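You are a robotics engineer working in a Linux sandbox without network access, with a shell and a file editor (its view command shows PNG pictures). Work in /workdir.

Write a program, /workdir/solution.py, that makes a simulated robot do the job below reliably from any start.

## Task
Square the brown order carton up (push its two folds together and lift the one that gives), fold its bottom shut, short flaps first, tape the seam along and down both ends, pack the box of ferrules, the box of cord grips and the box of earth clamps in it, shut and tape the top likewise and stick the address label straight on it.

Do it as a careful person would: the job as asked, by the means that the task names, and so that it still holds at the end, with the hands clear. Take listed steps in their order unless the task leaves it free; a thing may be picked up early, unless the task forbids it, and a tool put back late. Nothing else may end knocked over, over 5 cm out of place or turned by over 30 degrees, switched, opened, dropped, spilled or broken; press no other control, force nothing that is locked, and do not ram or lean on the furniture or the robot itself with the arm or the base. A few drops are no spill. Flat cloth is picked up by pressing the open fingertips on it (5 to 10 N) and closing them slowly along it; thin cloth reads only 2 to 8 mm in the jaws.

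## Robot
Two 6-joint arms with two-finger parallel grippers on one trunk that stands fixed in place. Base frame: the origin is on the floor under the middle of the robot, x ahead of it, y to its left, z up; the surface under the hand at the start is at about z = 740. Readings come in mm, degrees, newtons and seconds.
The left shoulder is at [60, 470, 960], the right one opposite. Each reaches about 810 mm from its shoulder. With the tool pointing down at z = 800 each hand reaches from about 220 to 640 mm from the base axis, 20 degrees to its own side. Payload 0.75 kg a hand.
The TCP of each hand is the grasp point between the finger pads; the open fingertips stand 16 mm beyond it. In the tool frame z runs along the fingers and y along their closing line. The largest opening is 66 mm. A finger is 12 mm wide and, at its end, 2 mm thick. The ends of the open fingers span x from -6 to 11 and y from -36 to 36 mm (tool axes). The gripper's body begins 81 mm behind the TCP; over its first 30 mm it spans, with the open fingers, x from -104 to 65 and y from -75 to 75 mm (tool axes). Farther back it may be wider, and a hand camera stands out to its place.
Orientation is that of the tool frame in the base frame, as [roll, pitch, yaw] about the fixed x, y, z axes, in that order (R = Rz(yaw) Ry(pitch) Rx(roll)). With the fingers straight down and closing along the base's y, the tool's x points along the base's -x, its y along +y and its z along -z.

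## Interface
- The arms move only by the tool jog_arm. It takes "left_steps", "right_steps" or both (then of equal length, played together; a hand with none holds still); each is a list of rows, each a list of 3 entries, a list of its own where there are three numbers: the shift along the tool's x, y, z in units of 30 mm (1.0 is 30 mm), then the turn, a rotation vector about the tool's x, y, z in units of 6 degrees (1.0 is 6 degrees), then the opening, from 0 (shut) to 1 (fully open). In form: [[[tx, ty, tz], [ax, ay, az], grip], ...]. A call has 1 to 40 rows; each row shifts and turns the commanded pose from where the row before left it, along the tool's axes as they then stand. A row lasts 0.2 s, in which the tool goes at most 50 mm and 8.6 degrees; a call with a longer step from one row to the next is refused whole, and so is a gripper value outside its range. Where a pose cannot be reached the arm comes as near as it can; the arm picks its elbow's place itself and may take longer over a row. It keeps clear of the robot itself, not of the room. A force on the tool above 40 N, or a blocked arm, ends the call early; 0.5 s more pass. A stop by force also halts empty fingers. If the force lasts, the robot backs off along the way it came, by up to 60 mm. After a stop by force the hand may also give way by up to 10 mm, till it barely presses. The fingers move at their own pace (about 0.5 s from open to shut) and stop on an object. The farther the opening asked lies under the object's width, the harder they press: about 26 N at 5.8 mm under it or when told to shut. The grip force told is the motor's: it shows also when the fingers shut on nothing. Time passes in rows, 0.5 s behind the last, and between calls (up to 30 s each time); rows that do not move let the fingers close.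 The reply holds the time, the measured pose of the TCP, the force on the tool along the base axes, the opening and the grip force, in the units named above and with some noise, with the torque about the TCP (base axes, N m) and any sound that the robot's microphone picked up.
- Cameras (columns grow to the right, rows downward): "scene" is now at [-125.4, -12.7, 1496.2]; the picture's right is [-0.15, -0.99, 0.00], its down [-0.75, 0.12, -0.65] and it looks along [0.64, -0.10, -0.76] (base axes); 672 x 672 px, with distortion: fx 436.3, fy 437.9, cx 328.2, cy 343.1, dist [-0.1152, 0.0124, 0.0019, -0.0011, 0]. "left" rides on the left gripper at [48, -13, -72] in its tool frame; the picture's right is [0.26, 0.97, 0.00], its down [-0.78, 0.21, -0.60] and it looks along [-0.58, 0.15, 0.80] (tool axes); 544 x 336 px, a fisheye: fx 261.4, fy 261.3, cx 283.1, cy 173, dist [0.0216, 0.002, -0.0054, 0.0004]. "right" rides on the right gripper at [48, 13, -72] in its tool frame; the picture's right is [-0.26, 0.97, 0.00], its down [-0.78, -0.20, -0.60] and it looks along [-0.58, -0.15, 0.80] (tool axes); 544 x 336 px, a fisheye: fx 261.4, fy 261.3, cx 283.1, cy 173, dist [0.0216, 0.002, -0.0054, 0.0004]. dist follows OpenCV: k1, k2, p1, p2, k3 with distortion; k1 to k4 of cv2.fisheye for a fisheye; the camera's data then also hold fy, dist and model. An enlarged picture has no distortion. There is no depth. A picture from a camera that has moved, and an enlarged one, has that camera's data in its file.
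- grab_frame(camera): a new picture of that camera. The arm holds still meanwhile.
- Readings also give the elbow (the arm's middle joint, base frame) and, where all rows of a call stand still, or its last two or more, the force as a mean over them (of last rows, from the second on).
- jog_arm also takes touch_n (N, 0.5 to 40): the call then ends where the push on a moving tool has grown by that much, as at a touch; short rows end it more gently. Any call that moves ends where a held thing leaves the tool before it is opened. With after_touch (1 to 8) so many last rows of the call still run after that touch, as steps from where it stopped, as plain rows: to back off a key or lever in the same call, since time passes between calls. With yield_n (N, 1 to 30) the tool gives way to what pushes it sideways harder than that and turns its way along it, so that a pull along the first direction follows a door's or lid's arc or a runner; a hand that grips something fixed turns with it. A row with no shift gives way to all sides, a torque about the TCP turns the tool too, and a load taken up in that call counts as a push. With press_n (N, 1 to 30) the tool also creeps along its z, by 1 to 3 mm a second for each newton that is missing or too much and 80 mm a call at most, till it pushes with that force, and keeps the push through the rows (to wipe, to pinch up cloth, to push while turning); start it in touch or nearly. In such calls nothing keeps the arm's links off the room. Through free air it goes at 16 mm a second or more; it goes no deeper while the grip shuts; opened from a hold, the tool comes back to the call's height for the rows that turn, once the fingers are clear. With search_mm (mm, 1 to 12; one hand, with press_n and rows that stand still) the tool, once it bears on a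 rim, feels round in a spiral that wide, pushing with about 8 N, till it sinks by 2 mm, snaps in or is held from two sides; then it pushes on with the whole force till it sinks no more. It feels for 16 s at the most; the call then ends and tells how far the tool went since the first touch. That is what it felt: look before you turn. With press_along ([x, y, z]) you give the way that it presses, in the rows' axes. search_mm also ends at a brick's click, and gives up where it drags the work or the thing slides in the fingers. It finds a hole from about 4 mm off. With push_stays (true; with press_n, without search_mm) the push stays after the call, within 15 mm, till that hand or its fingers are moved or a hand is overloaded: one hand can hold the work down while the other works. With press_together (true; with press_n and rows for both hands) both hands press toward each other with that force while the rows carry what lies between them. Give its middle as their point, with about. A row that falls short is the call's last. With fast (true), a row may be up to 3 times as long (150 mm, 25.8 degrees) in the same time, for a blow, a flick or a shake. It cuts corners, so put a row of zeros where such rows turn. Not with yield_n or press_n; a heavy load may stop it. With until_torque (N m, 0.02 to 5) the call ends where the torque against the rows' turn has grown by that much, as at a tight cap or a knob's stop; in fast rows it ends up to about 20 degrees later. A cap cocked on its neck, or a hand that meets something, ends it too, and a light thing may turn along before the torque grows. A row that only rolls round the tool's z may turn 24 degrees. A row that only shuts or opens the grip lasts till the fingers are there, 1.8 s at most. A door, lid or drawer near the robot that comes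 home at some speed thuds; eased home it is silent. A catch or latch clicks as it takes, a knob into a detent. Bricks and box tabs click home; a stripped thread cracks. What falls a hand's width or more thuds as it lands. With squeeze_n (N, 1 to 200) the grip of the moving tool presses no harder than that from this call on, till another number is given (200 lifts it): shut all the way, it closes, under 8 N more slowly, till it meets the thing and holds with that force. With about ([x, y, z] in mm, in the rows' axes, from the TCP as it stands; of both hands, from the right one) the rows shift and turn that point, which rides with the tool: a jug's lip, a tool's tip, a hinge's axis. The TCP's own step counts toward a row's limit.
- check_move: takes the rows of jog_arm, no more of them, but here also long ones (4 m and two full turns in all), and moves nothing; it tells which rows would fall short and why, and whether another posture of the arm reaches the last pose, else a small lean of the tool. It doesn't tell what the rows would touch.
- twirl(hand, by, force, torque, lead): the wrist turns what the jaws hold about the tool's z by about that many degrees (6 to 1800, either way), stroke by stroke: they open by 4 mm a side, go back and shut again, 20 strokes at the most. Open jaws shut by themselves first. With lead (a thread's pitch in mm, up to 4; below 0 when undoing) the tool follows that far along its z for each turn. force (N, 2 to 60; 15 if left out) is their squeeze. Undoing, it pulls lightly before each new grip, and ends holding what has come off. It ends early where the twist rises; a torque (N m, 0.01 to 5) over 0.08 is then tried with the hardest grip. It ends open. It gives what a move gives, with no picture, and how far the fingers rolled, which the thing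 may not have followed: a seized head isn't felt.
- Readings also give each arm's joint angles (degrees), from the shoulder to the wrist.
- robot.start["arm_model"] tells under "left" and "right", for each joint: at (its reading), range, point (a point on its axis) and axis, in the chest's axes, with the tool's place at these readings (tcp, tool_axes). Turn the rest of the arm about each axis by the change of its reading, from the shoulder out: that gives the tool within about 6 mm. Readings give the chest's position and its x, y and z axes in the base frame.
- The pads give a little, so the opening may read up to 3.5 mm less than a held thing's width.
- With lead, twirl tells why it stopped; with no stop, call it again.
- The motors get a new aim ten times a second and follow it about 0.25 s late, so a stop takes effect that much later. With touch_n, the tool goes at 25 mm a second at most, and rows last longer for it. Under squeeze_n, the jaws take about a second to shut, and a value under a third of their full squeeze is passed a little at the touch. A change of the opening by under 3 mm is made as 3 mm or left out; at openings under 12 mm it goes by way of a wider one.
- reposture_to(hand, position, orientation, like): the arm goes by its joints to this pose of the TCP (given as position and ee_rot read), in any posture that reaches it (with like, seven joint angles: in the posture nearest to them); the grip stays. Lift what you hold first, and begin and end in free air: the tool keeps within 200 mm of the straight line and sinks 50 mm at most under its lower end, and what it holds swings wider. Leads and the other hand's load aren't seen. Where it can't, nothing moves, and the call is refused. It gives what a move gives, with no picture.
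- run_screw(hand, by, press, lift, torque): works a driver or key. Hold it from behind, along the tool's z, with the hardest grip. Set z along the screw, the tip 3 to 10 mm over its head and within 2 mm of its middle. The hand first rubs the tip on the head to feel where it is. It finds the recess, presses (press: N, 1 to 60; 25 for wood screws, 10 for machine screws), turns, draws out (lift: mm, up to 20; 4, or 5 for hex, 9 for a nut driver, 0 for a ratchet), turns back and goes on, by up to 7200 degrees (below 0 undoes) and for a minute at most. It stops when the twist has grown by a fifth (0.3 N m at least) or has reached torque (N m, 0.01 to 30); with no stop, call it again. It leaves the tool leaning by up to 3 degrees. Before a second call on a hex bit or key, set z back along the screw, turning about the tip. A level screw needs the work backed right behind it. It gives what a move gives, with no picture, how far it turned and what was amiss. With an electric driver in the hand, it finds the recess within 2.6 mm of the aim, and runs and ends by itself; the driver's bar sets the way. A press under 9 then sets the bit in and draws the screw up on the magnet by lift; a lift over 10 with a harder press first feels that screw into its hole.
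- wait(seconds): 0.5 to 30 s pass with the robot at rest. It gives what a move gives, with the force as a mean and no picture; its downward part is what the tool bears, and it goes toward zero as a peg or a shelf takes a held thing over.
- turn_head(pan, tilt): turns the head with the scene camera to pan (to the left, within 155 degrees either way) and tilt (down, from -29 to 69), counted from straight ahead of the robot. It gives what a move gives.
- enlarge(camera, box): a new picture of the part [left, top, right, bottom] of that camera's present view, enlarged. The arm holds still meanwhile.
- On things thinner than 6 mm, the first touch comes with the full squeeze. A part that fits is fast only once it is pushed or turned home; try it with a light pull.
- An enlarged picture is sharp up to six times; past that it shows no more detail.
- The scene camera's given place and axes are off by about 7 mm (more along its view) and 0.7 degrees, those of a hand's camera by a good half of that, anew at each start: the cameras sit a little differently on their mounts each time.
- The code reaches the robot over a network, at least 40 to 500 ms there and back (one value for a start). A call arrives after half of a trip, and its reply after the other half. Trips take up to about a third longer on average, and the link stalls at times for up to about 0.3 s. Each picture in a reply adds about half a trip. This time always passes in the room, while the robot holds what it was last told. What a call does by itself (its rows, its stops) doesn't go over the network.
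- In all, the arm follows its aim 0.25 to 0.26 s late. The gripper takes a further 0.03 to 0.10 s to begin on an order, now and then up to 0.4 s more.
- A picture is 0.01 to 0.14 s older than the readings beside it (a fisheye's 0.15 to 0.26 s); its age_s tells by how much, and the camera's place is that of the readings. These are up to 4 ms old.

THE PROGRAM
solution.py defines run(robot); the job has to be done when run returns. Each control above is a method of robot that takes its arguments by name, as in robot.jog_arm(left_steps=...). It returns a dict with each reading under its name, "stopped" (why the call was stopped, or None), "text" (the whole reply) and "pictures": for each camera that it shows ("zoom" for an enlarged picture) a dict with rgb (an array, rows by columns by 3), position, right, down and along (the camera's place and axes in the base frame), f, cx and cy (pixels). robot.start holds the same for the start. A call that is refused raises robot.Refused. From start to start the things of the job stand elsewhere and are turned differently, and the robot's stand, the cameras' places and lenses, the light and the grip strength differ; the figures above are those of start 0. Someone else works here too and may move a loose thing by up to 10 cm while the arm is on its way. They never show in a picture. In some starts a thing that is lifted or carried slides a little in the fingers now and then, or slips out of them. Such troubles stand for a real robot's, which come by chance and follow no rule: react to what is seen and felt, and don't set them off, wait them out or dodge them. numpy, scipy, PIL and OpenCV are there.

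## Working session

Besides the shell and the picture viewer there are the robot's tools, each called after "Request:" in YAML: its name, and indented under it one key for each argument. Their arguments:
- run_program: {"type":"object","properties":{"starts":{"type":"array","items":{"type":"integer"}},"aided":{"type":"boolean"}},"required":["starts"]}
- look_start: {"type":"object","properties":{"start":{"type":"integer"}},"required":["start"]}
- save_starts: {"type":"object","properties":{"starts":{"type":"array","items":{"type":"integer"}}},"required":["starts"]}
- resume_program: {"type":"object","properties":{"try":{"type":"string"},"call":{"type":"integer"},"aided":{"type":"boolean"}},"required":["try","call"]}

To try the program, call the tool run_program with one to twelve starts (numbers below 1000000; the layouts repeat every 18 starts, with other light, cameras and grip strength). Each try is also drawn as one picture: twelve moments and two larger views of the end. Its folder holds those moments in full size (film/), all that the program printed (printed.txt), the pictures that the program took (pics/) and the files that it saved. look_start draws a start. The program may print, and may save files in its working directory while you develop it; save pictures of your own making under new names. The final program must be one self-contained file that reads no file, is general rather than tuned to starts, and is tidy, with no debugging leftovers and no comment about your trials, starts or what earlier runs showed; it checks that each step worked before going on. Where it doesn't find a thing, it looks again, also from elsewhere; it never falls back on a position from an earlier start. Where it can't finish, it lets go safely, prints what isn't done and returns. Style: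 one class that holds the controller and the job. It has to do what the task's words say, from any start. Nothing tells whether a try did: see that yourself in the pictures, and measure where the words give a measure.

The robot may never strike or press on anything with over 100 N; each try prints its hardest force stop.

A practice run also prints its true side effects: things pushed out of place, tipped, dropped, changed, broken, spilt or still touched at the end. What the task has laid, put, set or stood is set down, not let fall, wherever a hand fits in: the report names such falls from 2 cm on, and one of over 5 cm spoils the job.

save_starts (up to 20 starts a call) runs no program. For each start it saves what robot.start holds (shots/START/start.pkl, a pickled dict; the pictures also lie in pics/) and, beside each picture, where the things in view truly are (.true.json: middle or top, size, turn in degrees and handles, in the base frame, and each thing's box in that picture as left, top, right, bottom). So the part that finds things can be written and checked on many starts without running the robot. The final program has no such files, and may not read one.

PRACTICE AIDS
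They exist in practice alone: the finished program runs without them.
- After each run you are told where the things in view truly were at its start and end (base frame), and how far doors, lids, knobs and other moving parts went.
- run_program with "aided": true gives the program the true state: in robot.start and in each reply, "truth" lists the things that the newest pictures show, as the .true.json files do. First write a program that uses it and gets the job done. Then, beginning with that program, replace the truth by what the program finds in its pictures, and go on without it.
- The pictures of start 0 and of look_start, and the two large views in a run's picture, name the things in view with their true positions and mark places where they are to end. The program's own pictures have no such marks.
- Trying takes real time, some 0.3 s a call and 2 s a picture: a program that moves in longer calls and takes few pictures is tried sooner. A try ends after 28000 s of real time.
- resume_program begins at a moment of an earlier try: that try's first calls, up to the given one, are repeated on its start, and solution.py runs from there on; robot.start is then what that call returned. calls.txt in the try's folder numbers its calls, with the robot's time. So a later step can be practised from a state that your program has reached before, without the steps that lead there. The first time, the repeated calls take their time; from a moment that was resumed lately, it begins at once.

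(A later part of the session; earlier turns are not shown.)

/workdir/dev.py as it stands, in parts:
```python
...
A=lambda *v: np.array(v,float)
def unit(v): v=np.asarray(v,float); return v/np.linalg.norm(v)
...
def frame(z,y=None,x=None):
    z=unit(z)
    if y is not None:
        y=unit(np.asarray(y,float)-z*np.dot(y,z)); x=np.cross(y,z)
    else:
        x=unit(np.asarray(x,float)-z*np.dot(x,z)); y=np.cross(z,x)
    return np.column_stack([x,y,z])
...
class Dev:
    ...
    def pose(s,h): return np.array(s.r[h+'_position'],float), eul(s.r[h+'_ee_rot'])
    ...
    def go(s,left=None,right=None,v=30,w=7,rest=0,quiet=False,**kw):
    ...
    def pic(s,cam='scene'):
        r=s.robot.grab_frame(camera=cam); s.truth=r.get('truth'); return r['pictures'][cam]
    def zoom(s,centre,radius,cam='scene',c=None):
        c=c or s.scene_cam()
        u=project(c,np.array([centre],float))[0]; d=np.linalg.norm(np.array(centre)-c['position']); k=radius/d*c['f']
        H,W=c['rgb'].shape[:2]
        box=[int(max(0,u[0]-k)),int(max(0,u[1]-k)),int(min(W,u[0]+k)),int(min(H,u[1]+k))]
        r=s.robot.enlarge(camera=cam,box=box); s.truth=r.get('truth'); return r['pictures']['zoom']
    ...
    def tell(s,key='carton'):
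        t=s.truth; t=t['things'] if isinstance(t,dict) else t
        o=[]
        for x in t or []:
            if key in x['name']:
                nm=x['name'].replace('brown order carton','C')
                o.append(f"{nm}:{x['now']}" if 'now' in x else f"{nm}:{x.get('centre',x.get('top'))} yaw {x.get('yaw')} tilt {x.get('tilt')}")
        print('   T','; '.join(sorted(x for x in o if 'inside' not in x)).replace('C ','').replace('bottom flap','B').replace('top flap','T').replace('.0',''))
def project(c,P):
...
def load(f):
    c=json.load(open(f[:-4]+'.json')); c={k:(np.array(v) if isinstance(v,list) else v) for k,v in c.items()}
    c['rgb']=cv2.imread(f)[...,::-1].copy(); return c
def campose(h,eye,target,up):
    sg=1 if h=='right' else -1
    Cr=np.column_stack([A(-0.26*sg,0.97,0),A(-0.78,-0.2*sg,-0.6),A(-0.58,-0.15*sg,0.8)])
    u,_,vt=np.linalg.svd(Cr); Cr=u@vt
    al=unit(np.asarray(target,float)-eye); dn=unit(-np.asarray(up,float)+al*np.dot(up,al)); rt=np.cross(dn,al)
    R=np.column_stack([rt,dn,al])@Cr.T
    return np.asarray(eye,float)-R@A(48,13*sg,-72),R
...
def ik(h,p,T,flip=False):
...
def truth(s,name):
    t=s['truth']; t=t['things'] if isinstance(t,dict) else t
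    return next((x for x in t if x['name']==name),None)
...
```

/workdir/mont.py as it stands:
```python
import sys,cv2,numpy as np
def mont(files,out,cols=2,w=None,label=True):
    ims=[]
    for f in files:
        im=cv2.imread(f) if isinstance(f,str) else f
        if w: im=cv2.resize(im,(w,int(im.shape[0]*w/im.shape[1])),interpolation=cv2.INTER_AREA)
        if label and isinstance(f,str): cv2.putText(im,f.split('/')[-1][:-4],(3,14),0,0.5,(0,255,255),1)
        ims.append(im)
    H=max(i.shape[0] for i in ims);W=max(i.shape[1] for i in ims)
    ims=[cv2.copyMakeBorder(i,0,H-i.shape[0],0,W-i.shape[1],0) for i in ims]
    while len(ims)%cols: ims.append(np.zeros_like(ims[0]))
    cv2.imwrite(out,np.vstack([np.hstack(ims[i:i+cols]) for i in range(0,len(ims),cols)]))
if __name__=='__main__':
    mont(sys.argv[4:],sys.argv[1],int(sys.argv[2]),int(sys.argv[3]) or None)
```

Request:
resume_program:
  try: "009_start9"
  call: 7
  aided: true

```text
start 9: the program ran to its end; ended at 31 s after 9 calls; force stops 0; side effects: oc carton back is still touched; picture: runs/010_start9/film.png
truly, at the start (base frame, mm): brown order carton middle [414.0, -98.0, 742.0], turned -88.0 degrees; box of ferrules middle [299.0, 115.0, 765.0], turned -87.0 degrees; brown order carton inside top [365.0, -99.0, 813.0], turned -88.0 degrees; box of cord grips middle [391.0, 115.0, 766.0], turned -94.0 degrees; box of earth clamps middle [483.0, 115.0, 764.0], turned -88.0 degrees; address label middle [495.0, 262.0, 815.0], turned -91.0 degrees; brown order carton left bottom flap middle [326.0, -70.0, 748.0], turned to 0.0 degrees (shut 90.0, open 0.0); brown order carton front bottom flap middle [323.0, -100.0, 742.0], turned to 0.0 degrees (shut 90.0, open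 0.0); brown order carton left wall middle [413.0, -67.0, 748.0], turned to 2.0 degrees (shut 90.0, open 0.0); brown order carton back bottom flap middle [327.0, -240.0, 751.0], turned to 0.0 degrees (shut 90.0, open 0.0); order tray middle [391.0, 115.0, 745.0], turned -90.0 degrees; brown order carton back wall middle [419.0, -237.0, 751.0], turned to 178.0 degrees (shut 90.0, open 0.0); brown order carton left top flap middle [501.0, -65.0, 748.0], turned to 0.0 degrees (shut 90.0, open 0.0); brown order carton front top flap middle [506.0, -95.0, 742.0], turned to 0.0 degrees (shut 90.0, open 0.0); brown order carton back top flap middle [510.0, -235.0, 751.0], turned to 0.0 degrees (shut 90.0, open 0.0); label feeder middle [528.0, 262.0, 777.0], turned -91.0 degrees
truly, at the end (base frame, mm): brown order carton middle [423.0, -51.0, 742.0], turned -91.0 degrees; box of ferrules middle [299.0, 119.0, 765.0], turned -87.0 degrees; brown order carton inside top [373.0, -51.0, 813.0], turned -91.0 degrees; box of cord grips middle [391.0, 119.0, 766.0], turned -94.0 degrees; box of earth clamps middle [483.0, 118.0, 764.0], turned -89.0 degrees; address label middle [495.0, 262.0, 815.0], turned -91.0 degrees; brown order carton left wall middle [423.0, -21.0, 748.0], turned to 2.0 degrees (shut 90.0, open 0.0); brown order carton left bottom flap middle [336.0, -20.0, 748.0], turned to -0.0 degrees (shut 90.0, open 0.0); brown order carton front bottom flap middle [332.0, -50.0, 742.0], turned to 0.1 degrees (shut 90.0, open 0.0); brown order carton back wall middle [421.0, -191.0, 751.0], turned to 178.0 degrees (shut 90.0, open 0.0); brown order carton right bottom flap middle [334.0, -220.0, 744.0], turned to -0.0 degrees (shut 90.0, open 0.0); brown order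 carton left top flap middle [511.0, -22.0, 748.0], turned to 0.0 degrees (shut 90.0, open 0.0); brown order carton front top flap middle [514.0, -52.0, 742.0], turned to 0.3 degrees (shut 90.0, open 0.0); brown order carton back bottom flap middle [330.0, -190.0, 751.0], turned to 0.0 degrees (shut 90.0, open 0.0); brown order carton back top flap middle [513.0, -192.0, 751.0], turned to 0.0 degrees (shut 90.0, open 0.0); order tray middle [391.0, 119.0, 745.0], turned -91.0 degrees
truly, parts that move: brown order carton left bottom flap turns from 90 (shut) to 0 (open) degrees: 0 at the start, 0 to 0 on the way, -0 at the end; brown order carton front bottom flap turns from 90 (shut) to 0 (open) degrees: 0 at the start, 0 to 0.1 on the way, 0.1 at the end; brown order carton left wall turns from 90 (shut) to 0 (open) degrees: 2 at the start, 2 to 2 on the way, 2 at the end; brown order carton back bottom flap turns from 90 (shut) to 0 (open) degrees: 0 at the start, 0 to 0 on the way, 0 at the end; brown order carton back wall turns from 90 (shut) to 0 (open) degrees: 178 at the start, 178 to 178 on the way, 178 at the end; brown order carton left top flap turns from 90 (shut) to 0 (open) degrees: 0 at the start, 0 to 0 on the way, 0 at the end; brown order carton front top flap turns from 90 (shut) to 0 (open) degrees: 0 at the start, 0 to 0.3 on the way, 0.3 at the end; brown order carton back top flap turns from 90 (shut) to 0 (open) degrees: 0 at the start, 0 to 0 on the way, 0 at the end
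state restored
t19 L p [420.6  24.8 759.6] err [17.1 23.2 -7.5] [ 1.9 -0.2 -0.2] F [ 0.2 12.3  4.7] w 66.0 0.1 q [ 47  50  72  17  45 128]
t19 R p [ 427.  -341.7  757.3] err [ 10.8 -42.3  -4. ] [-1.6 -1.1 -0.2] F [  1.9 -20.4  -1.6] w 65.8 0.1 q [ 11  29 116  30  35  73]
   T back T:0; back wall:178; front B:0.1; front T:0; left B:0; left T:0; left wall:2; right B:-0; C:[423, -89, 742] yaw -90 tilt 0
t23 L p [398.2   3.7 768. ] err [ -5.4   5.1 -14.1] [1.5 1.2 0.3] F [-0.1 -0.1 -4.3] w 66.0 0.1 q [ 50  50  71  17  46 132]
t23 R p [ 414.  -304.   758.7] err [-2.2 -4.6 -2.6] [-0.6  0.2  0.6] F [-1.2 -2.1 -2. ] w 66.0 0.0 q [ 16  29 116  32  35  77]
   T back B:0; back T:0; back wall:178; front B:0.1; front T:0.3; left B:-0; left T:0; left wall:2; right B:-0; C:[423, -51, 742] yaw -91 tilt 0
t26 L p [401.6  -2.  791.9] err [ -2.3   6.4 -15.2] [1.5 1.2 0.6] F [-0.1  0.3 -4.8] w 66.0 0.0 q [ 50  48  68  16  50 134]
t26 R p [ 414.5 -303.9  759.1] err [-1.7 -4.5 -2.2] [-0.6  0.2  0.6] F [-0.7 -2.3 -1.3] w 66.0 0.0 q [ 16  29 116  32  35  77]
   T back B:0; back T:0; back wall:178; front B:0.1; front T:0.3; left B:-0; left T:0; left wall:2; right B:-0; C:[423, -51, 742] yaw -91 tilt 0
t30 L p [402.5 -12.  820.4] err [ -1.7   6.4 -16.7] [1.6 1.1 0.6] F [ 1.3 -1.6 -5.1] w 66.0 0.1 q [ 51  47  64  15  55 136]
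t30 R p [ 414.9 -303.7  759.7] err [-1.3 -4.3 -1.6] [-0.5  0.1  0.5] F [-0.4 -2.6 -1.2] w 66.0 0.1 q [ 16  29 116  32  35  77]
   T back B:0; back T:0; back wall:178; front B:0.1; front T:0.3; left B:-0; left T:0; left wall:2; right B:-0; C:[423, -51, 742] yaw -91 tilt 0
16.604235649108887
```

```bash
cd /workdir; cat > solution.py <<'EOF'
import sys; sys.path.insert(0,'/workdir')
from dev import *
import time
def run(robot):
    d=Dev(robot); t0=time.time(); Z=A(0,0,1)
    tip=lambda p,R: (p-16*R[:,2],R)
    c=A(385,-100,740); yaw=-75
    u=A(np.cos(np.radians(yaw)),np.sin(np.radians(yaw)),0); n=np.cross(Z,u)
    Lf=c-100*u; Rf=c+240*u
    RL=lambda t: frame(u*np.sin(np.radians(t))-Z*np.cos(np.radians(t)),x=-n)
    RR=lambda t: frame(-u*np.sin(np.radians(t))-Z*np.cos(np.radians(t)),x=-u)
    d.goq(left=tip(Lf-16*u+100*Z,RL(27))+(0,),right=tip(Rf+18*u+100*Z,RR(15))+(0,),quiet=True)
    d.go(left=tip(Lf-16*u+22*Z,RL(27)),right=tip(Rf+18*u+22*Z,RR(15)),rest=1,quiet=True)
    for h,p,R,hh in (('left',Lf-16*u,RL(27),-3),('right',Rf+18*u,RR(15),2)):
        d.go(**{h:tip(p-10*Z,R)},v=3,touch_n=4,quiet=True)
        d.go(**{h:(d.cmd[h][0]+hh*Z,None)},rest=1)
    pl,pr=d.cmd['left'][0]+16*RL(27)[:,2],d.cmd['right'][0]+16*RR(15)[:,2]
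    d.go(left=[tip(pl+16*u,RL(27)),tip(pl+34*u-10*n-4*Z,RL(27))],right=[tip(pr-22*u,RR(15)),tip(pr-58*u,RR(15))],v=4,rest=1)
    d.zoom(c+70*u+40*Z,250); d.tell('wall')
    d.pic('left'); d.pic('right')
    pl=pl+34*u-10*n-4*Z; pr=pr-58*u+14*Z
    d.go(right=tip(pr,RR(15)),v=2,rest=3)
    for tl in (27,30,23):
        for tr in (8,28):
            d.go(left=tip(pl,RL(tl)),right=tip(pr,RR(tr)),w=1,rest=1)
        d.zoom(c+70*u+40*Z,250); d.tell('wall')
        w=truth(d.r,'brown order carton left wall')
        if w and w['now']>3: return
    print(time.time()-t0)
EOF
```

```text
(no output)
```

Request:
run_program:
  starts: [3]
  aided: true

```text
start 3: the program ran to its end; ended at 43 s after 18 calls; force stops 3, the hardest at 40 N; side effects: oc carton is still touched; oc carton right is still touched; oc carton left is still touched; oc good0 is still touched; picture: runs/011_start3/film.png
truly, at the start (base frame, mm): brown order carton middle [385.0, -100.0, 742.0], turned -75.0 degrees; box of ferrules middle [299.0, 115.0, 765.0], turned -87.0 degrees; brown order carton inside top [337.0, -113.0, 813.0], turned -75.0 degrees; box of cord grips middle [391.0, 115.0, 766.0], turned -94.0 degrees; box of earth clamps middle [483.0, 115.0, 764.0], turned -88.0 degrees; address label middle [470.0, 266.0, 815.0], turned -87.0 degrees; order tray middle [391.0, 115.0, 745.0], turned -90.0 degrees; brown order carton left bottom flap middle [293.0, -93.0, 748.0], turned to 0.0 degrees (shut 90.0, open 0.0); brown order carton front bottom flap middle [297.0, -124.0, 742.0], turned to 0.0 degrees (shut 90.0, open 0.0); brown order carton left wall middle [377.0, -71.0, 748.0], turned to 2.0 degrees (shut 90.0, open 0.0); label feeder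 middle [503.0, 268.0, 777.0], turned -87.0 degrees; brown order carton left top flap middle [462.0, -48.0, 748.0], turned to 0.0 degrees (shut 90.0, open 0.0); brown order carton back bottom flap middle [333.0, -259.0, 751.0], turned to 0.0 degrees (shut 90.0, open 0.0); brown order carton front top flap middle [473.0, -76.0, 742.0], turned to 0.0 degrees (shut 90.0, open 0.0); brown order carton back wall middle [421.0, -235.0, 751.0], turned to 178.0 degrees (shut 90.0, open 0.0); brown order carton back top flap middle [510.0, -211.0, 751.0], turned to 0.0 degrees (shut 90.0, open 0.0)
truly, at the end (base frame, mm): brown order carton middle [398.0, -110.0, 742.0], turned -75.0 degrees; box of ferrules middle [299.0, 115.0, 765.0], turned -87.0 degrees; brown order carton inside top [350.0, -123.0, 813.0], turned -75.0 degrees; box of cord grips middle [391.0, 115.0, 766.0], turned -94.0 degrees; box of earth clamps middle [483.0, 115.0, 764.0], turned -88.0 degrees; address label middle [470.0, 266.0, 815.0], turned -87.0 degrees; brown order carton left wall middle [390.0, -79.0, 758.0], turned to 10.7 degrees (shut 90.0, open 0.0); brown order carton right wall middle [443.0, -273.0, 755.0], turned to 10.7 degrees (shut 90.0, open 0.0); brown order carton left bottom flap middle [305.0, -102.0, 758.0], turned to 0.0 degrees (shut 90.0, open 0.0); brown order carton back wall middle [434.0, -242.0, 772.0], turned to 169.3 degrees (shut 90.0, open 0.0); brown order carton left top flap middle [474.0, -56.0, 758.0], turned to 0.0 degrees (shut 90.0, open 0.0); brown order carton right top flap middle [527.0, -250.0, 755.0], turned to -0.0 degrees (shut 90.0, open 0.0); brown order carton right bottom flap middle [358.0, -296.0, 755.0], turned to -0.0 degrees (shut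 90.0, open 0.0); order tray middle [391.0, 115.0, 745.0], turned -90.0 degrees; green tape gun middle [511.0, -467.0, 769.0], turned 3.0 degrees; brown order carton front bottom flap middle [310.0, -134.0, 742.0], turned to 0.1 degrees (shut 90.0, open 0.0)
truly, parts that move: brown order carton left bottom flap turns from 90 (shut) to 0 (open) degrees: 0 at the start, 0 to 0 on the way, 0 at the end; brown order carton front bottom flap turns from 90 (shut) to 0 (open) degrees: 0 at the start, 0 to 0.1 on the way, 0.1 at the end; brown order carton left wall turns from 90 (shut) to 0 (open) degrees: 2 at the start, 2 to 10.7 on the way, 10.7 at the end; brown order carton left top flap turns from 90 (shut) to 0 (open) degrees: 0 at the start, 0 to 0 on the way, 0 at the end; brown order carton back bottom flap turns from 90 (shut) to 0 (open) degrees: 0 at the start, 0 to 0 on the way, 0 at the end; brown order carton front top flap turns from 90 (shut) to 0 (open) degrees: 0 at the start, 0 to 0.1 on the way, 0.1 at the end; brown order carton back wall turns from 90 (shut) to 0 (open) degrees: 178 at the start, 169.3 to 178 on the way, 169.3 at the end; brown order carton back top flap turns from 90 (shut) to 0 (open) degrees: 0 at the start, 0 to 0 on the way, 0 at the end
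ouch
t9 L p [355.3  18.1 758.1] err [-0.2 -0.1  3. ] [ 0.1 -0.1 -0.4] F [-1.2  1.6  2.3] w 0.0 15.8 q [53 41 94 27 22 45]
   ! stopped in row 11 (right hand): touch
t13 R p [ 454.2 -351.5  755.2] err [-0.6  0.  -1.6] [-0.   0.2 -0.1] F [-0.2 -0.1 -1.4] w 0.0 15.4 q [  9  34 105  23  44  68]
   ! stops so far: 1, the hardest at 40 N | stopped in row 14 (left hand): the force on the tool passed its limit at 40 N (the readings are from after the stop); the commanded pose is now the measured one
t17 L p [365.4   4.  760.3] err [0. 0. 0.] [0. 0. 0.] F [ 2.2 -1.3  4. ] w 0.0 15.4 q [54 43 88 21 26 52]
t17 R p [ 456.5 -346.9  755.1] err [0. 0. 0.] [0. 0. 0.] F [-1.1 -0.4  3.1] w 0.0 15.2 q [ 11  34 105  21  43  74]
   T back wall:178; left wall:2
   ! stops so far: 1, the hardest at 40 N
t26 R p [ 455.6 -343.9  763.2] err [ 15.8 -48.4  -7.6] [-1.3  0.  -4.8] F [  7.  -16.2  -4.8] w 0.0 15.5 q [ 11  33 105  20  44  76]
   ! stops so far: 2, the hardest at 40 N | stopped in row 7 (left hand): the force on the tool passed its limit at 40 N (the readings are from after the stop); the commanded pose is now the measured one
t28 L p [367.7   5.2 760.2] err [0. 0. 0.] [0. 0. 0.] F [ 2.3 -1.4  2.4] w 0.0 15.6 q [53 43 88 21 26 53]
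t28 R p [ 454.2 -345.8  763.4] err [0. 0. 0.] [0. 0. 0.] F [-0.3 -1.8 -0.2] w 0.0 15.1 q [ 13  32 105  14  44  82]
   ! stops so far: 3, the hardest at 40 N | stopped in row 17 (left hand): the force on the tool passed its limit at 40 N (the readings are from after the stop); the commanded pose is now the measured one
t32 L p [368.7   3.9 760.3] err [0. 0. 0.] [0. 0. 0.] F [ 0.4 -1.3  3.9] w 0.0 15.1 q [53 44 87 21 27 53]
t32 R p [ 459.8 -348.5  770. ] err [0. 0. 0.] [0. 0. 0.] F [-1.1 -0.1 -0.1] w 0.0 15.3 q [  7  33 105  30  46  65]
   T back wall:177.9; left wall:2.1
   ! stops so far: 4, the hardest at 40 N | stopped in row 16 (right hand): the arm was blocked; the commanded pose is now the measured one
t37 L p [372.7  -2.3 760.1] err [0. 0. 0.] [0. 0. 0.] F [-0.5  1.2  2.7] w 0.0 15.6 q [53 44 88 28 22 45]
t37 R p [ 458.1 -352.8  763.9] err [0. 0. 0.] [0. 0. 0.] F [-0.3 -0.9  0.4] w 0.0 15.3 q [ 13  32 105  10  43  87]
   ! stops so far: 4, the hardest at 40 N
t42 L p [373.2  -2.  759.9] err [18.7 14.5  9.2] [0.1 0.1 1.8] F [-7.  20.3 17.7] w 0.0 15.3 q [53 44 89 28 22 46]
t42 R p [ 463.6 -353.2  770.4] err [ 22.9 -54.5   0.9] [-2.4 -2.  -5.9] F [  1.1 -23.5   4.6] w 0.0 15.4 q [  4  34 105  35  48  59]
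   T back wall:169.3; left wall:10.7
```

```bash
cd /workdir; tail -3 runs/011_start3/calls.txt; cat > solution.py <<'EOF'
import sys; sys.path.insert(0,'/workdir')
from dev import *
import time
def run(robot):
    d=Dev(robot); t0=time.time(); Z=A(0,0,1)
    tip=lambda p,R: (p-16*R[:,2],R)
    c=A(398,-110,740); yaw=-75
    u=A(np.cos(np.radians(yaw)),np.sin(np.radians(yaw)),0); n=np.cross(Z,u)
    RL=lambda t: frame(u*np.sin(np.radians(t))-Z*np.cos(np.radians(t)),x=-n)
    RR=lambda t: frame(-u*np.sin(np.radians(t))-Z*np.cos(np.radians(t)),x=-u)
    pl=d.pose('left')[0]+16*RL(30)[:,2]; pr=d.pose('right')[0]+16*RR(28)[:,2]
    H=c+100*u+3.5*Z; print(pr-H,(pr-H)@u)
    arc=lambda a,r: H+r*(np.cos(np.radians(a))*u+np.sin(np.radians(a))*Z)
    d.go(left=tip(pl+5*u,RL(32)),right=tip(pr-20*u,RR(30)),v=8,rest=1)
    for a,r,t in ((25,135,40),(45,135,55),(70,130,65)):
        d.go(right=tip(arc(a,r),RR(t)),v=8,w=3,rest=1)
        d.zoom(c+70*u+60*Z,250); d.tell('wall')
    d.go(right=tip(arc(70,130)+60*u,RR(65)),v=8,rest=5)
    d.zoom(c+70*u+60*Z,250); d.tell('wall')
    d.go(right=(None,None),rest=20)
    d.zoom(c+70*u+60*Z,250); d.tell()
    print(time.time()-t0)
EOF
```

```text
16 36.7 s jog_arm
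17 42.3 s jog_arm
18 42.6 s enlarge
```

Request:
resume_program:
  try: "011_start3"
  call: 17
  aided: true

```text
start 3: the program ran to its end; ended at 62 s after 12 calls; force stops 3, the hardest at 40 N; side effects: oc carton right is still touched; picture: runs/012_start3/film.png
truly, at the start (base frame, mm): brown order carton middle [385.0, -100.0, 742.0], turned -75.0 degrees; box of ferrules middle [299.0, 115.0, 765.0], turned -87.0 degrees; brown order carton inside top [337.0, -113.0, 813.0], turned -75.0 degrees; box of cord grips middle [391.0, 115.0, 766.0], turned -94.0 degrees; box of earth clamps middle [483.0, 115.0, 764.0], turned -88.0 degrees; address label middle [470.0, 266.0, 815.0], turned -87.0 degrees; order tray middle [391.0, 115.0, 745.0], turned -90.0 degrees; brown order carton left bottom flap middle [293.0, -93.0, 748.0], turned to 0.0 degrees (shut 90.0, open 0.0); brown order carton front bottom flap middle [297.0, -124.0, 742.0], turned to 0.0 degrees (shut 90.0, open 0.0); brown order carton left wall middle [377.0, -71.0, 748.0], turned to 2.0 degrees (shut 90.0, open 0.0); label feeder middle [503.0, 268.0, 777.0], turned -87.0 degrees; brown order carton left top flap middle [462.0, -48.0, 748.0], turned to 0.0 degrees (shut 90.0, open 0.0); brown order carton back bottom flap middle [333.0, -259.0, 751.0], turned to 0.0 degrees (shut 90.0, open 0.0); brown order carton front top flap middle [473.0, -76.0, 742.0], turned to 0.0 degrees (shut 90.0, open 0.0); brown order carton back wall middle [421.0, -235.0, 751.0], turned to 178.0 degrees (shut 90.0, open 0.0); brown order carton back top flap middle [510.0, -211.0, 751.0], turned to 0.0 degrees (shut 90.0, open 0.0)
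truly, at the end (base frame, mm): brown order carton middle [399.0, -105.0, 782.0], turned -74.0 degrees; box of ferrules middle [299.0, 115.0, 765.0], turned -87.0 degrees; brown order carton inside top [343.0, -91.0, 848.0], turned -74.0 degrees; box of cord grips middle [392.0, 115.0, 766.0], turned -93.0 degrees; box of earth clamps middle [483.0, 115.0, 764.0], turned -88.0 degrees; address label middle [470.0, 266.0, 815.0], turned -87.0 degrees; brown order carton right wall middle [442.0, -252.0, 856.0], turned to 4.7 degrees (shut 90.0, open 0.0); brown order carton left wall middle [390.0, -75.0, 779.0], turned to 4.7 degrees (shut 90.0, open 0.0); brown order carton back wall middle [433.0, -221.0, 853.0], turned to 175.3 degrees (shut 90.0, open 0.0); brown order carton right bottom flap middle [358.0, -276.0, 856.0], turned to -0.0 degrees (shut 90.0, open 0.0); brown order carton left bottom flap middle [306.0, -99.0, 779.0], turned to 0.0 degrees (shut 90.0, open 0.0); brown order carton right top flap middle [526.0, -227.0, 856.0], turned to -0.0 degrees (shut 90.0, open 0.0); brown order carton left top flap middle [474.0, -50.0, 779.0], turned to 0.0 degrees (shut 90.0, open 0.0); order tray middle [391.0, 115.0, 745.0], turned -90.0 degrees; brown order carton back bottom flap middle [345.0, -247.0, 853.0], turned to 0.0 degrees (shut 90.0, open 0.0); brown order carton front bottom flap middle [312.0, -131.0, 782.0], turned to 0.1 degrees (shut 90.0, open 0.0)
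truly, parts that move: brown order carton left bottom flap turns from 90 (shut) to 0 (open) degrees: 0 at the start, 0 to 0 on the way, 0 at the end; brown order carton front bottom flap turns from 90 (shut) to 0 (open) degrees: 0 at the start, 0 to 0.1 on the way, 0.1 at the end; brown order carton left wall turns from 90 (shut) to 0 (open) degrees: 2 at the start, 2 to 11.2 on the way, 4.7 at the end; brown order carton left top flap turns from 90 (shut) to 0 (open) degrees: 0 at the start, 0 to 0 on the way, 0 at the end; brown order carton back bottom flap turns from 90 (shut) to 0 (open) degrees: 0 at the start, 0 to 0 on the way, 0 at the end; brown order carton front top flap turns from 90 (shut) to 0 (open) degrees: 0 at the start, 0 to 0.1 on the way, 0.1 at the end; brown order carton back wall turns from 90 (shut) to 0 (open) degrees: 178 at the start, 168.8 to 178 on the way, 175.3 at the end; brown order carton back top flap turns from 90 (shut) to 0 (open) degrees: 0 at the start, 0 to 0 on the way, 0 at the end
state restored
[  37.7 -139.4   12.9] 144.35426340314228
   ! stops so far: 4, the hardest at 40 N
t44 L p [373.9  -2.6 760.3] err [-0.3  3.6  0.9] [0.4 0.6 0.3] F [-1.4  4.5  7.2] w 0.0 15.4 q [52 44 89 35 21 37]
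t44 R p [ 464.8 -353.8  771.5] err [  6.3 -19.4   1.3] [-1.1 -1.1 -2.1] F [-3.8 -8.1  2.1] w 0.0 15.0 q [  3  36 102  37  53  54]
   ! stops so far: 4, the hardest at 40 N
t46 R p [ 459.  -351.   804.4] err [  0.8 -16.3  -8.4] [-1.   0.6 -2.1] F [ 2.  -6.7 -3.5] w 0.0 15.8 q [  0  35 101  43  64  50]
   T back wall:170.3; left wall:9.7
   ! stops so far: 4, the hardest at 40 N
t50 R p [ 460.  -331.5  847.6] err [  8.  -20.   -0.5] [-0.6 -0.5 -3. ] F [-2.4 -7.5  2.9] w 0.0 15.8 q [ -3  34 100  55  75  45]
   T back wall:173.1; left wall:6.9
   ! stops so far: 4, the hardest at 40 N
t53 R p [ 443.2 -265.9  872.4] err [ 4.1 -2.4 -0. ] [-0.5 -0.8 -0.3] F [ 3.  -0.5 -0.1] w 0.0 15.4 q [  4  34 101  65  79  44]
   T back wall:175.2; left wall:4.8
   ! stops so far: 4, the hardest at 40 N
t56 R p [ 452.7 -317.3  872.6] err [-2.   4.2  0.2] [-0.1 -0.2 -0.1] F [-6.   1.5  3.5] w 0.0 15.4 q [-3 36 98 60 84 43]
   T back wall:175.3; left wall:4.7
   ! stops so far: 4, the hardest at 40 N
t62 R p [ 453.3 -317.7  872.3] err [-1.4  3.8 -0.1] [-0.1 -0.3 -0.1] F [-5.   0.9  0.8] w 0.0 15.4 q [-3 36 98 60 84 43]
   T back B:0; back T:0; back wall:175.3; front B:0.1; front T:0.1; left B:0; left T:0; left wall:4.7; right B:-0; C:[399, -105, 782] yaw -74 tilt 24
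24.43544602394104
```

```bash
cd /workdir; cat > solution.py <<'EOF'
import sys; sys.path.insert(0,'/workdir')
from dev import *
import time
def run(robot):
    d=Dev(robot); t0=time.time(); Z=A(0,0,1)
    tip=lambda p,R: (p-16*R[:,2],R)
    c=A(398,-110,740); yaw=-75
    u=A(np.cos(np.radians(yaw)),np.sin(np.radians(yaw)),0); n=np.cross(Z,u)
    RL=lambda t: frame(u*np.sin(np.radians(t))-Z*np.cos(np.radians(t)),x=-n)
    RR=lambda t: frame(-u*np.sin(np.radians(t))-Z*np.cos(np.radians(t)),x=-u)
    pl=d.pose('left')[0]+16*RL(30)[:,2]; pr=d.pose('right')[0]+16*RR(28)[:,2]
    cl=d.cmd['left'][0]+16*RL(30)[:,2]; cr=d.cmd['right'][0]+16*RR(28)[:,2]
    H=c+100*u+3.5*Z; 
    arc=lambda a,r: H+r*(np.cos(np.radians(a))*u+np.sin(np.radians(a))*Z)
    el,er=cl-pl,cr-pr; print(el,er)
    for a,k,t in ((15,.95,30),(25,.8,35),(40,.6,45),(55,.4,55),(70,.25,60),(85,.15,65)):
        d.go(left=tip(pl+k*el,RL(32)),right=tip(arc(a-3,143)+k*er,RR(t)),v=5,w=3,rest=1)
        d.zoom(c+70*u+60*Z,250); d.tell('wall')
    d.go(right=tip(arc(80,140)+80*u,RR(65)),v=8,rest=5)
    d.zoom(c+70*u+60*Z,250); d.tell('wall')
    d.go(right=(None,None),rest=20)
    d.zoom(c+70*u+60*Z,250); d.tell()
    print(time.time()-t0)
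EOF
```

```text
(no output)
```

Request:
resume_program:
  try: "011_start3"
  call: 17
  aided: true

```text
start 3: the program ran to its end; ended at 69 s after 17 calls; force stops 0; side effects: oc good0 is still touched; picture: runs/013_start3/film.png
truly, at the start (base frame, mm): brown order carton middle [385.0, -100.0, 742.0], turned -75.0 degrees; box of ferrules middle [299.0, 115.0, 765.0], turned -87.0 degrees; brown order carton inside top [337.0, -113.0, 813.0], turned -75.0 degrees; box of cord grips middle [391.0, 115.0, 766.0], turned -94.0 degrees; box of earth clamps middle [483.0, 115.0, 764.0], turned -88.0 degrees; address label middle [470.0, 266.0, 815.0], turned -87.0 degrees; order tray middle [391.0, 115.0, 745.0], turned -90.0 degrees; brown order carton left bottom flap middle [293.0, -93.0, 748.0], turned to 0.0 degrees (shut 90.0, open 0.0); brown order carton front bottom flap middle [297.0, -124.0, 742.0], turned to 0.0 degrees (shut 90.0, open 0.0); brown order carton left wall middle [377.0, -71.0, 748.0], turned to 2.0 degrees (shut 90.0, open 0.0); label feeder middle [503.0, 268.0, 777.0], turned -87.0 degrees; brown order carton left top flap middle [462.0, -48.0, 748.0], turned to 0.0 degrees (shut 90.0, open 0.0); brown order carton back bottom flap middle [333.0, -259.0, 751.0], turned to 0.0 degrees (shut 90.0, open 0.0); brown order carton front top flap middle [473.0, -76.0, 742.0], turned to 0.0 degrees (shut 90.0, open 0.0); brown order carton back wall middle [421.0, -235.0, 751.0], turned to 178.0 degrees (shut 90.0, open 0.0); brown order carton back top flap middle [510.0, -211.0, 751.0], turned to 0.0 degrees (shut 90.0, open 0.0)
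truly, at the end (base frame, mm): brown order carton middle [397.0, -116.0, 742.0], turned -74.0 degrees; box of ferrules middle [298.0, 115.0, 765.0], turned -88.0 degrees; brown order carton inside top [349.0, -130.0, 813.0], turned -74.0 degrees; box of cord grips middle [391.0, 115.0, 766.0], turned -94.0 degrees; box of earth clamps middle [483.0, 115.0, 764.0], turned -88.0 degrees; address label middle [470.0, 266.0, 815.0], turned -87.0 degrees; brown order carton left wall middle [388.0, -85.0, 761.0], turned to 12.8 degrees (shut 90.0, open 0.0); brown order carton left bottom flap middle [304.0, -109.0, 761.0], turned to 0.0 degrees (shut 90.0, open 0.0); brown order carton left top flap middle [472.0, -61.0, 761.0], turned to 0.0 degrees (shut 90.0, open 0.0); order tray middle [391.0, 115.0, 745.0], turned -90.0 degrees; brown order carton back wall middle [435.0, -247.0, 777.0], turned to 167.2 degrees (shut 90.0, open 0.0); brown order carton front bottom flap middle [309.0, -141.0, 742.0], turned to 0.0 degrees (shut 90.0, open 0.0); brown order carton front top flap middle [485.0, -91.0, 742.0], turned to 0.0 degrees (shut 90.0, open 0.0); brown order carton back top flap middle [522.0, -222.0, 777.0], turned to 0.0 degrees (shut 90.0, open 0.0); brown order carton back bottom flap middle [347.0, -273.0, 777.0], turned to 0.0 degrees (shut 90.0, open 0.0); brown order carton right top flap middle [527.0, -254.0, 757.0], turned to -0.1 degrees (shut 90.0, open 0.0)
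truly, parts that move: brown order carton left bottom flap turns from 90 (shut) to 0 (open) degrees: 0 at the start, 0 to 0 on the way, 0 at the end; brown order carton front bottom flap turns from 90 (shut) to 0 (open) degrees: 0 at the start, 0 to 0.1 on the way, 0 at the end; brown order carton left wall turns from 90 (shut) to 0 (open) degrees: 2 at the start, 2 to 48.7 on the way, 12.8 at the end; brown order carton left top flap turns from 90 (shut) to 0 (open) degrees: 0 at the start, 0 to 0 on the way, 0 at the end; brown order carton back bottom flap turns from 90 (shut) to 0 (open) degrees: 0 at the start, 0 to 0 on the way, 0 at the end; brown order carton front top flap turns from 90 (shut) to 0 (open) degrees: 0 at the start, 0 to 0.1 on the way, 0 at the end; brown order carton back wall turns from 90 (shut) to 0 (open) degrees: 178 at the start, 131.3 to 178 on the way, 167.2 at the end; brown order carton back top flap turns from 90 (shut) to 0 (open) degrees: 0 at the start, 0 to 0 on the way, 0 at the end
5  -1. ]
   ! stops so far: 4, the hardest at 40 N
t44 L p [373.5  -1.9 759.6] err [18.2 13.4  8.7] [0.1 0.1 1.5] F [-5.6 18.9 20.6] w 0.0 15.1 q [53 44 90 35 20 39]
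t44 R p [ 462.5 -351.2  781.8] err [ 22.  -53.5  -4.3] [-2.1 -1.3 -6.2] F [  8.9 -21.3   0.2] w 0.0 15.7 q [  4  33 105  37  51  59]
   T back wall:164.1; left wall:15.9
   ! stops so far: 4, the hardest at 40 N
t47 L p [373.5  -1.5 759.5] err [15.5 11.6  7.3] [-0.1  0.3  1.7] F [-4.2 15.5 16.3] w 0.0 15.2 q [52 44 90 36 19 38]
t47 R p [ 460.  -342.7  805.2] err [ 17.7 -42.7  -4.2] [-1.7 -1.3 -4.9] F [  5.8 -18.3   3.5] w 0.0 15.1 q [  3  31 104  41  56  56]
   T back wall:152.5; left wall:27.5
   ! stops so far: 4, the hardest at 40 N
t50 L p [373.2  -1.  758.2] err [11.5  9.2  4.2] [ 0.  -0.1  1. ] F [-2.7  9.6  7.4] w 0.0 15.7 q [52 44 90 36 19 37]
t50 R p [ 448.9 -311.   838.1] err [  6.2 -15.8  -2.2] [-0.6 -0.1 -2.5] F [-1.4 -6.8  2.5] w 0.0 15.5 q [  3  30 103  49  66  51]
   T back wall:131.3; left wall:48.7
   ! stops so far: 4, the hardest at 40 N
t53 L p [370.7  -3.4 758.5] err [5.2 3.8 2.7] [ 0.  -0.4 -0.1] F [0.2 1.8 1.3] w 0.0 15.5 q [53 44 90 37 19 36]
t53 R p [ 438.8 -281.8  864.7] err [-2.1  0.7 -0.3] [-0.7 -0.4  0.1] F [-6.  -0.3  0.4] w 0.0 15.4 q [  4  31 103  56  73  48]
   T back wall:152.5; left wall:27.5
   ! stops so far: 4, the hardest at 40 N
t55 L p [370.5  -3.3 758.4] err [2.3 1.7 1.2] [-0.  -0.3 -0.1] F [ 0.2 -0.2  0.5] w 0.0 15.1 q [53 44 90 37 20 36]
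t55 R p [ 435.9 -261.8  880.6] err [-0.3 -1.5 -2.3] [-0.6 -0.  -0.1] F [ 1.6 -1.4 -1. ] w 0.0 15.8 q [  6  31 103  61  76  48]
   T back wall:153.4; left wall:26.6
   ! stops so far: 4, the hardest at 40 N
t58 L p [370.3  -3.1 758.5] err [0.2 0.4 0.4] [-0.  -0.2 -0.1] F [ 2.6 -0.9 -1.1] w 0.0 15.1 q [53 44 90 37 20 35]
t58 R p [ 431.1 -233.1  892.8] err [ 1.7 -1.4  1.1] [-0.6 -0.7 -0.3] F [ 0.2 -0.4  0.9] w 0.0 15.6 q [  9  31 103  67  76  47]
   T back wall:153.8; left wall:26.2; right wall:26.2
   ! stops so far: 4, the hardest at 40 N
t63 R p [ 452.5 -319.8  888.3] err [-2.1  1.6  0.2] [-0.2  0.  -0.2] F [-6.9  1.2  2. ] w 0.0 15.5 q [-3 34 98 60 85 45]
   T back wall:167.2; left wall:12.8
   ! stops so far: 4, the hardest at 40 N
t68 R p [ 453.1 -319.8  888.4] err [-1.5  1.6  0.3] [-0.2 -0.1 -0.2] F [-3.8  0.2  2.4] w 0.0 15.1 q [-3 34 98 60 86 45]
   T back B:0; back T:0; back wall:167.2; front B:0; front T:0; left B:0; left T:0; left wall:12.8; right B:-0.1; C:[397, -116, 742] yaw -74 tilt 0
35.103617429733276
```

```bash
cd /workdir; python3 mont.py v/a.png 4 400 runs/013_start3/pics/*_zoom.png
```

```text
(no output)
```

View /workdir/v/a.png

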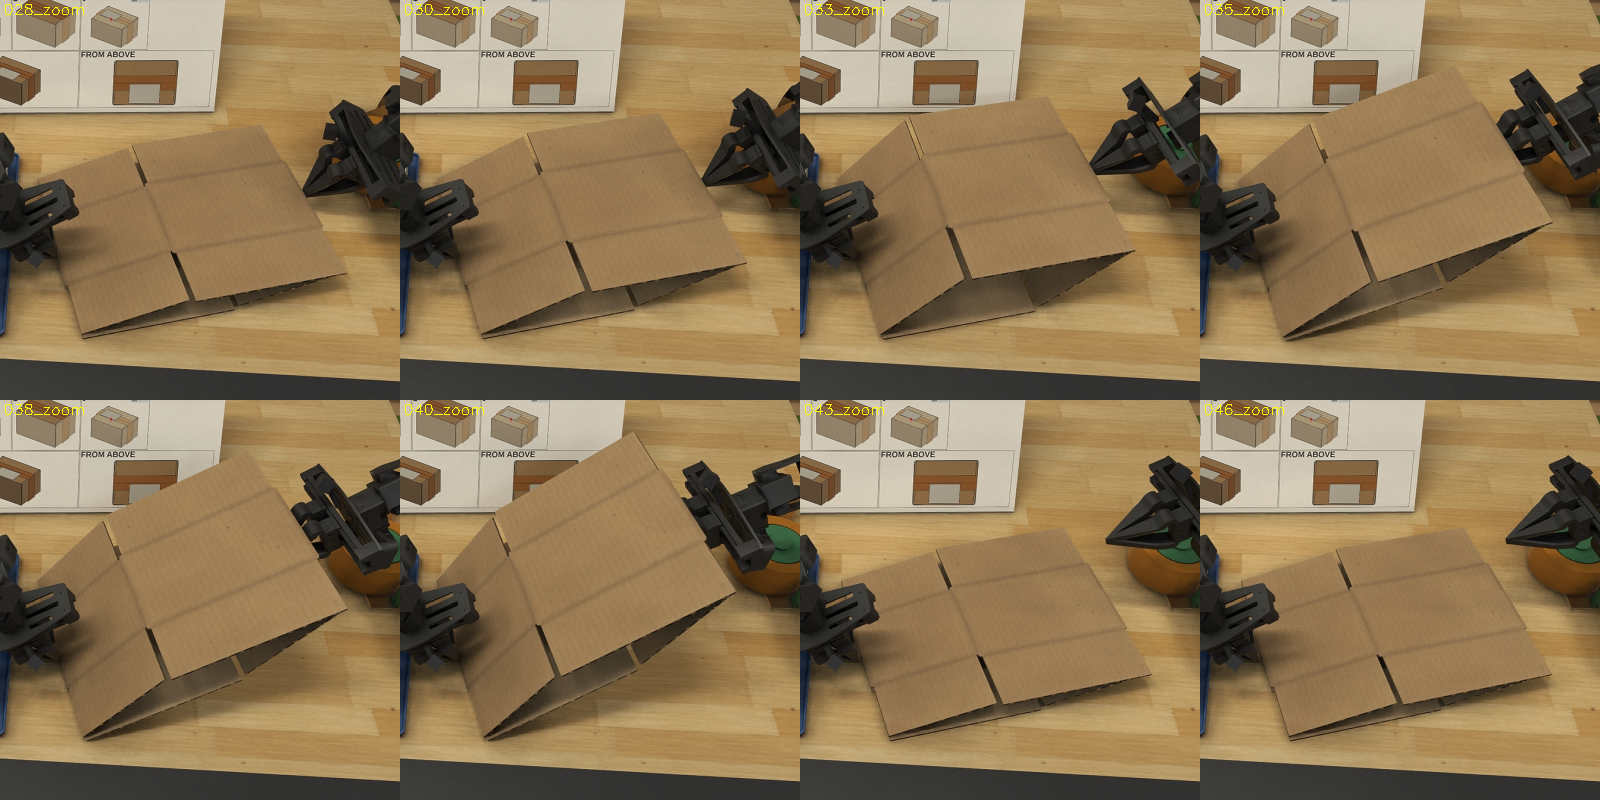

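```bash
cd /workdir
cat >> dev.py <<'EOF'
def ortho(c,o,ex,ey,xr,yr,s=3,grid=20,gamma=0.8):
    xx,yy=np.meshgrid(np.arange(xr[0],xr[1],1/s),np.arange(yr[1],yr[0],-1/s))
    P=np.asarray(o,float)+xx[...,None]*np.asarray(ex,float)+yy[...,None]*np.asarray(ey,float)
    uv=project(c,P).astype(np.float32)
    im=cv2.remap(c['rgb'][...,::-1].copy(),uv[...,0],uv[...,1],cv2.INTER_LINEAR)
    im=(255*(im/255.)**gamma).astype(np.uint8)
    if grid:
        ov=im.copy()
        for x in range(int(np.ceil(xr[0]/grid))*grid,int(xr[1]),grid):
            k=int((x-xr[0])*s); cv2.line(ov,(k,0),(k,im.shape[0]),(255,0,0),1); cv2.putText(im,str(x),(k,12),0,.4,(0,0,255)); cv2.putText(ov,str(x),(k,12),0,.4,(0,0,255))
        for y in range(int(np.ceil(yr[0]/grid))*grid,int(yr[1]),grid):
            k=int((yr[1]-y)*s); cv2.line(ov,(0,k),(im.shape[1],k),(255,0,0),1); cv2.putText(im,str(y),(0,k),0,.4,(0,0,255)); cv2.putText(ov,str(y),(0,k),0,.4,(0,0,255))
        im=cv2.addWeighted(im,.6,ov,.4,0)
    return im
EOF
python3 - <<'EOF'
from dev import *
from mont import mont
c=load('runs/002_start0/pics/007_zoom.png')
ex=A(np.cos(np.radians(3)),np.sin(np.radians(3)),0); ey=np.cross([0,0,1],ex)
ims=[ortho(c,[485,-535,z],ex,ey,(-170,170),(-80,80),s=2.6) for z in (793,783,742)]
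c=load('runs/003_start0/pics/014_right.png')
ims.append(ortho(c,[485,-535,793],ex,ey,(-170,170),(-80,80),s=2.6))
mont(ims,'v/a.png',2)
EOF
```

```text
(no output)
```

View /workdir/v/a.png

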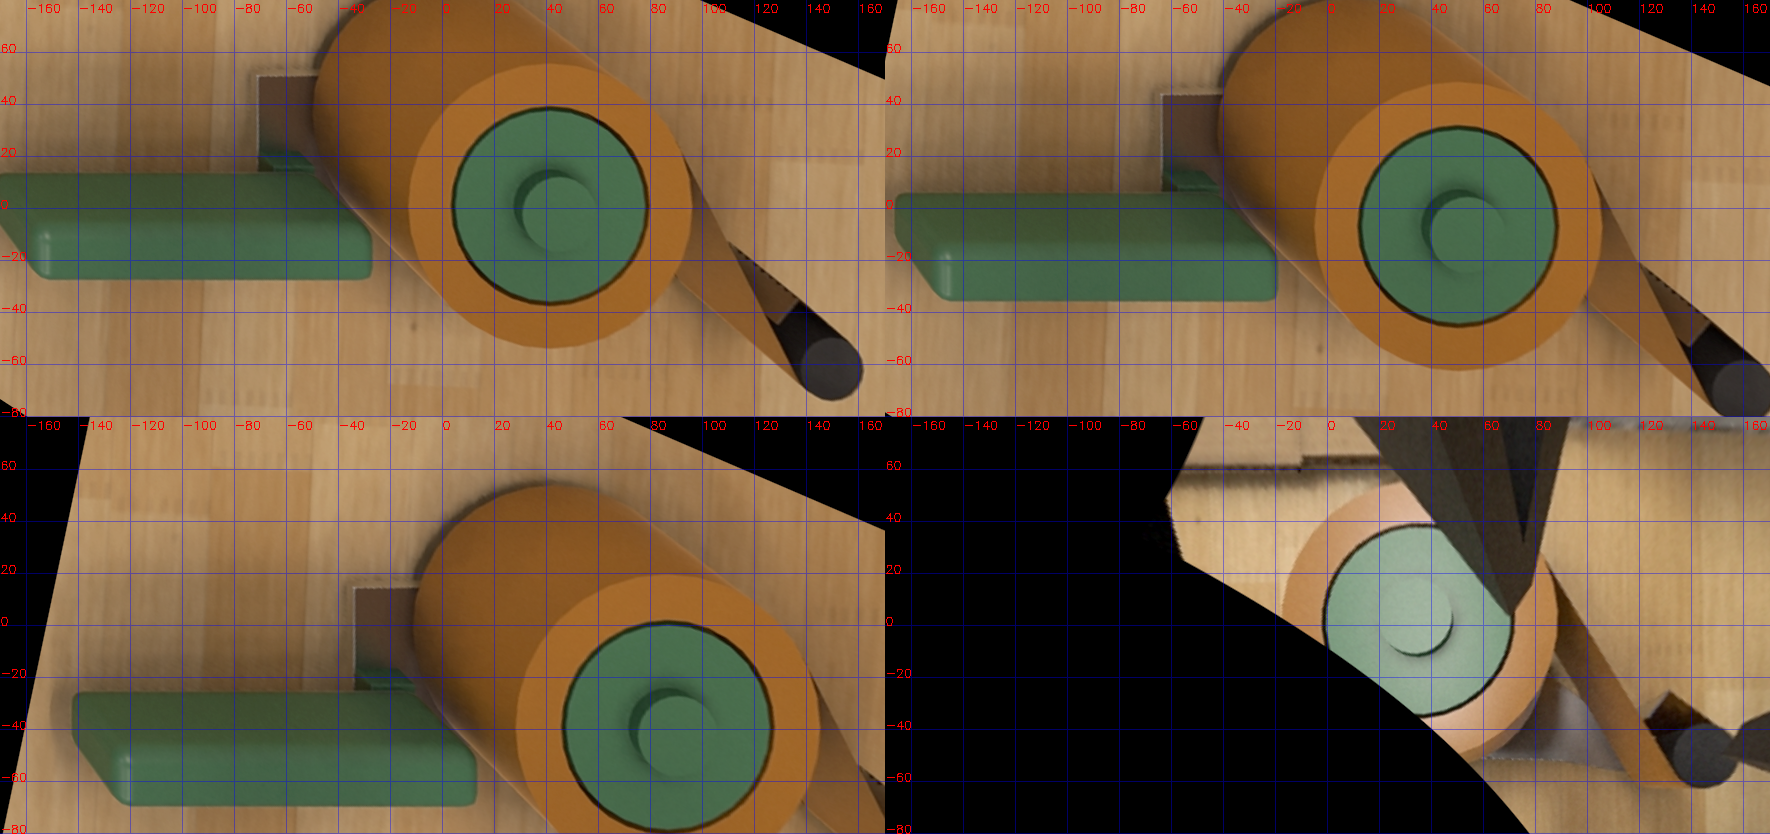

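```bash
cd /workdir; cat > solution.py <<'EOF'
import sys; sys.path.insert(0,'/workdir')
from dev import *
import time
def run(robot):
    d=Dev(robot); t0=time.time(); Z=A(0,0,1)
    ex=A(np.cos(np.radians(3)),np.sin(np.radians(3)),0); ey=np.cross(Z,ex); o=A(485,-535,0)
    G=lambda x,y,z: o+x*ex+y*ey+z*Z
    for eye,up in ((G(128,-35,960),-ex),(G(60,70,900),unit(-ex+ey))):
        p,R=campose('right',eye,G(130,-40,780),up); print(p,ik('right',p,R))
        d.goq(right=(p,R),rest=2)
        c=d.pic('right'); d.zoom(G(125,-35,780),50,'right',c)
    R=frame(-Z,x=-ex)
    d.goq(right=(G(-48,-16,860),R,0.8))
    d.go(right=(G(-48,-16,765),R),v=10,rest=3)
    d.pic('right')
    d.go(right=(None,None,0),rest=4)
    d.go(right=(G(-48,-16,865),R),v=6,rest=3)
    d.zoom(G(0,0,850),220); d.tell('gun'); d.pic('right')
    d.go(right=(None,None),rest=15)
    d.zoom(G(0,0,850),220); d.tell('gun')
    print(time.time()-t0)
EOF
```

```text
(no output)
```

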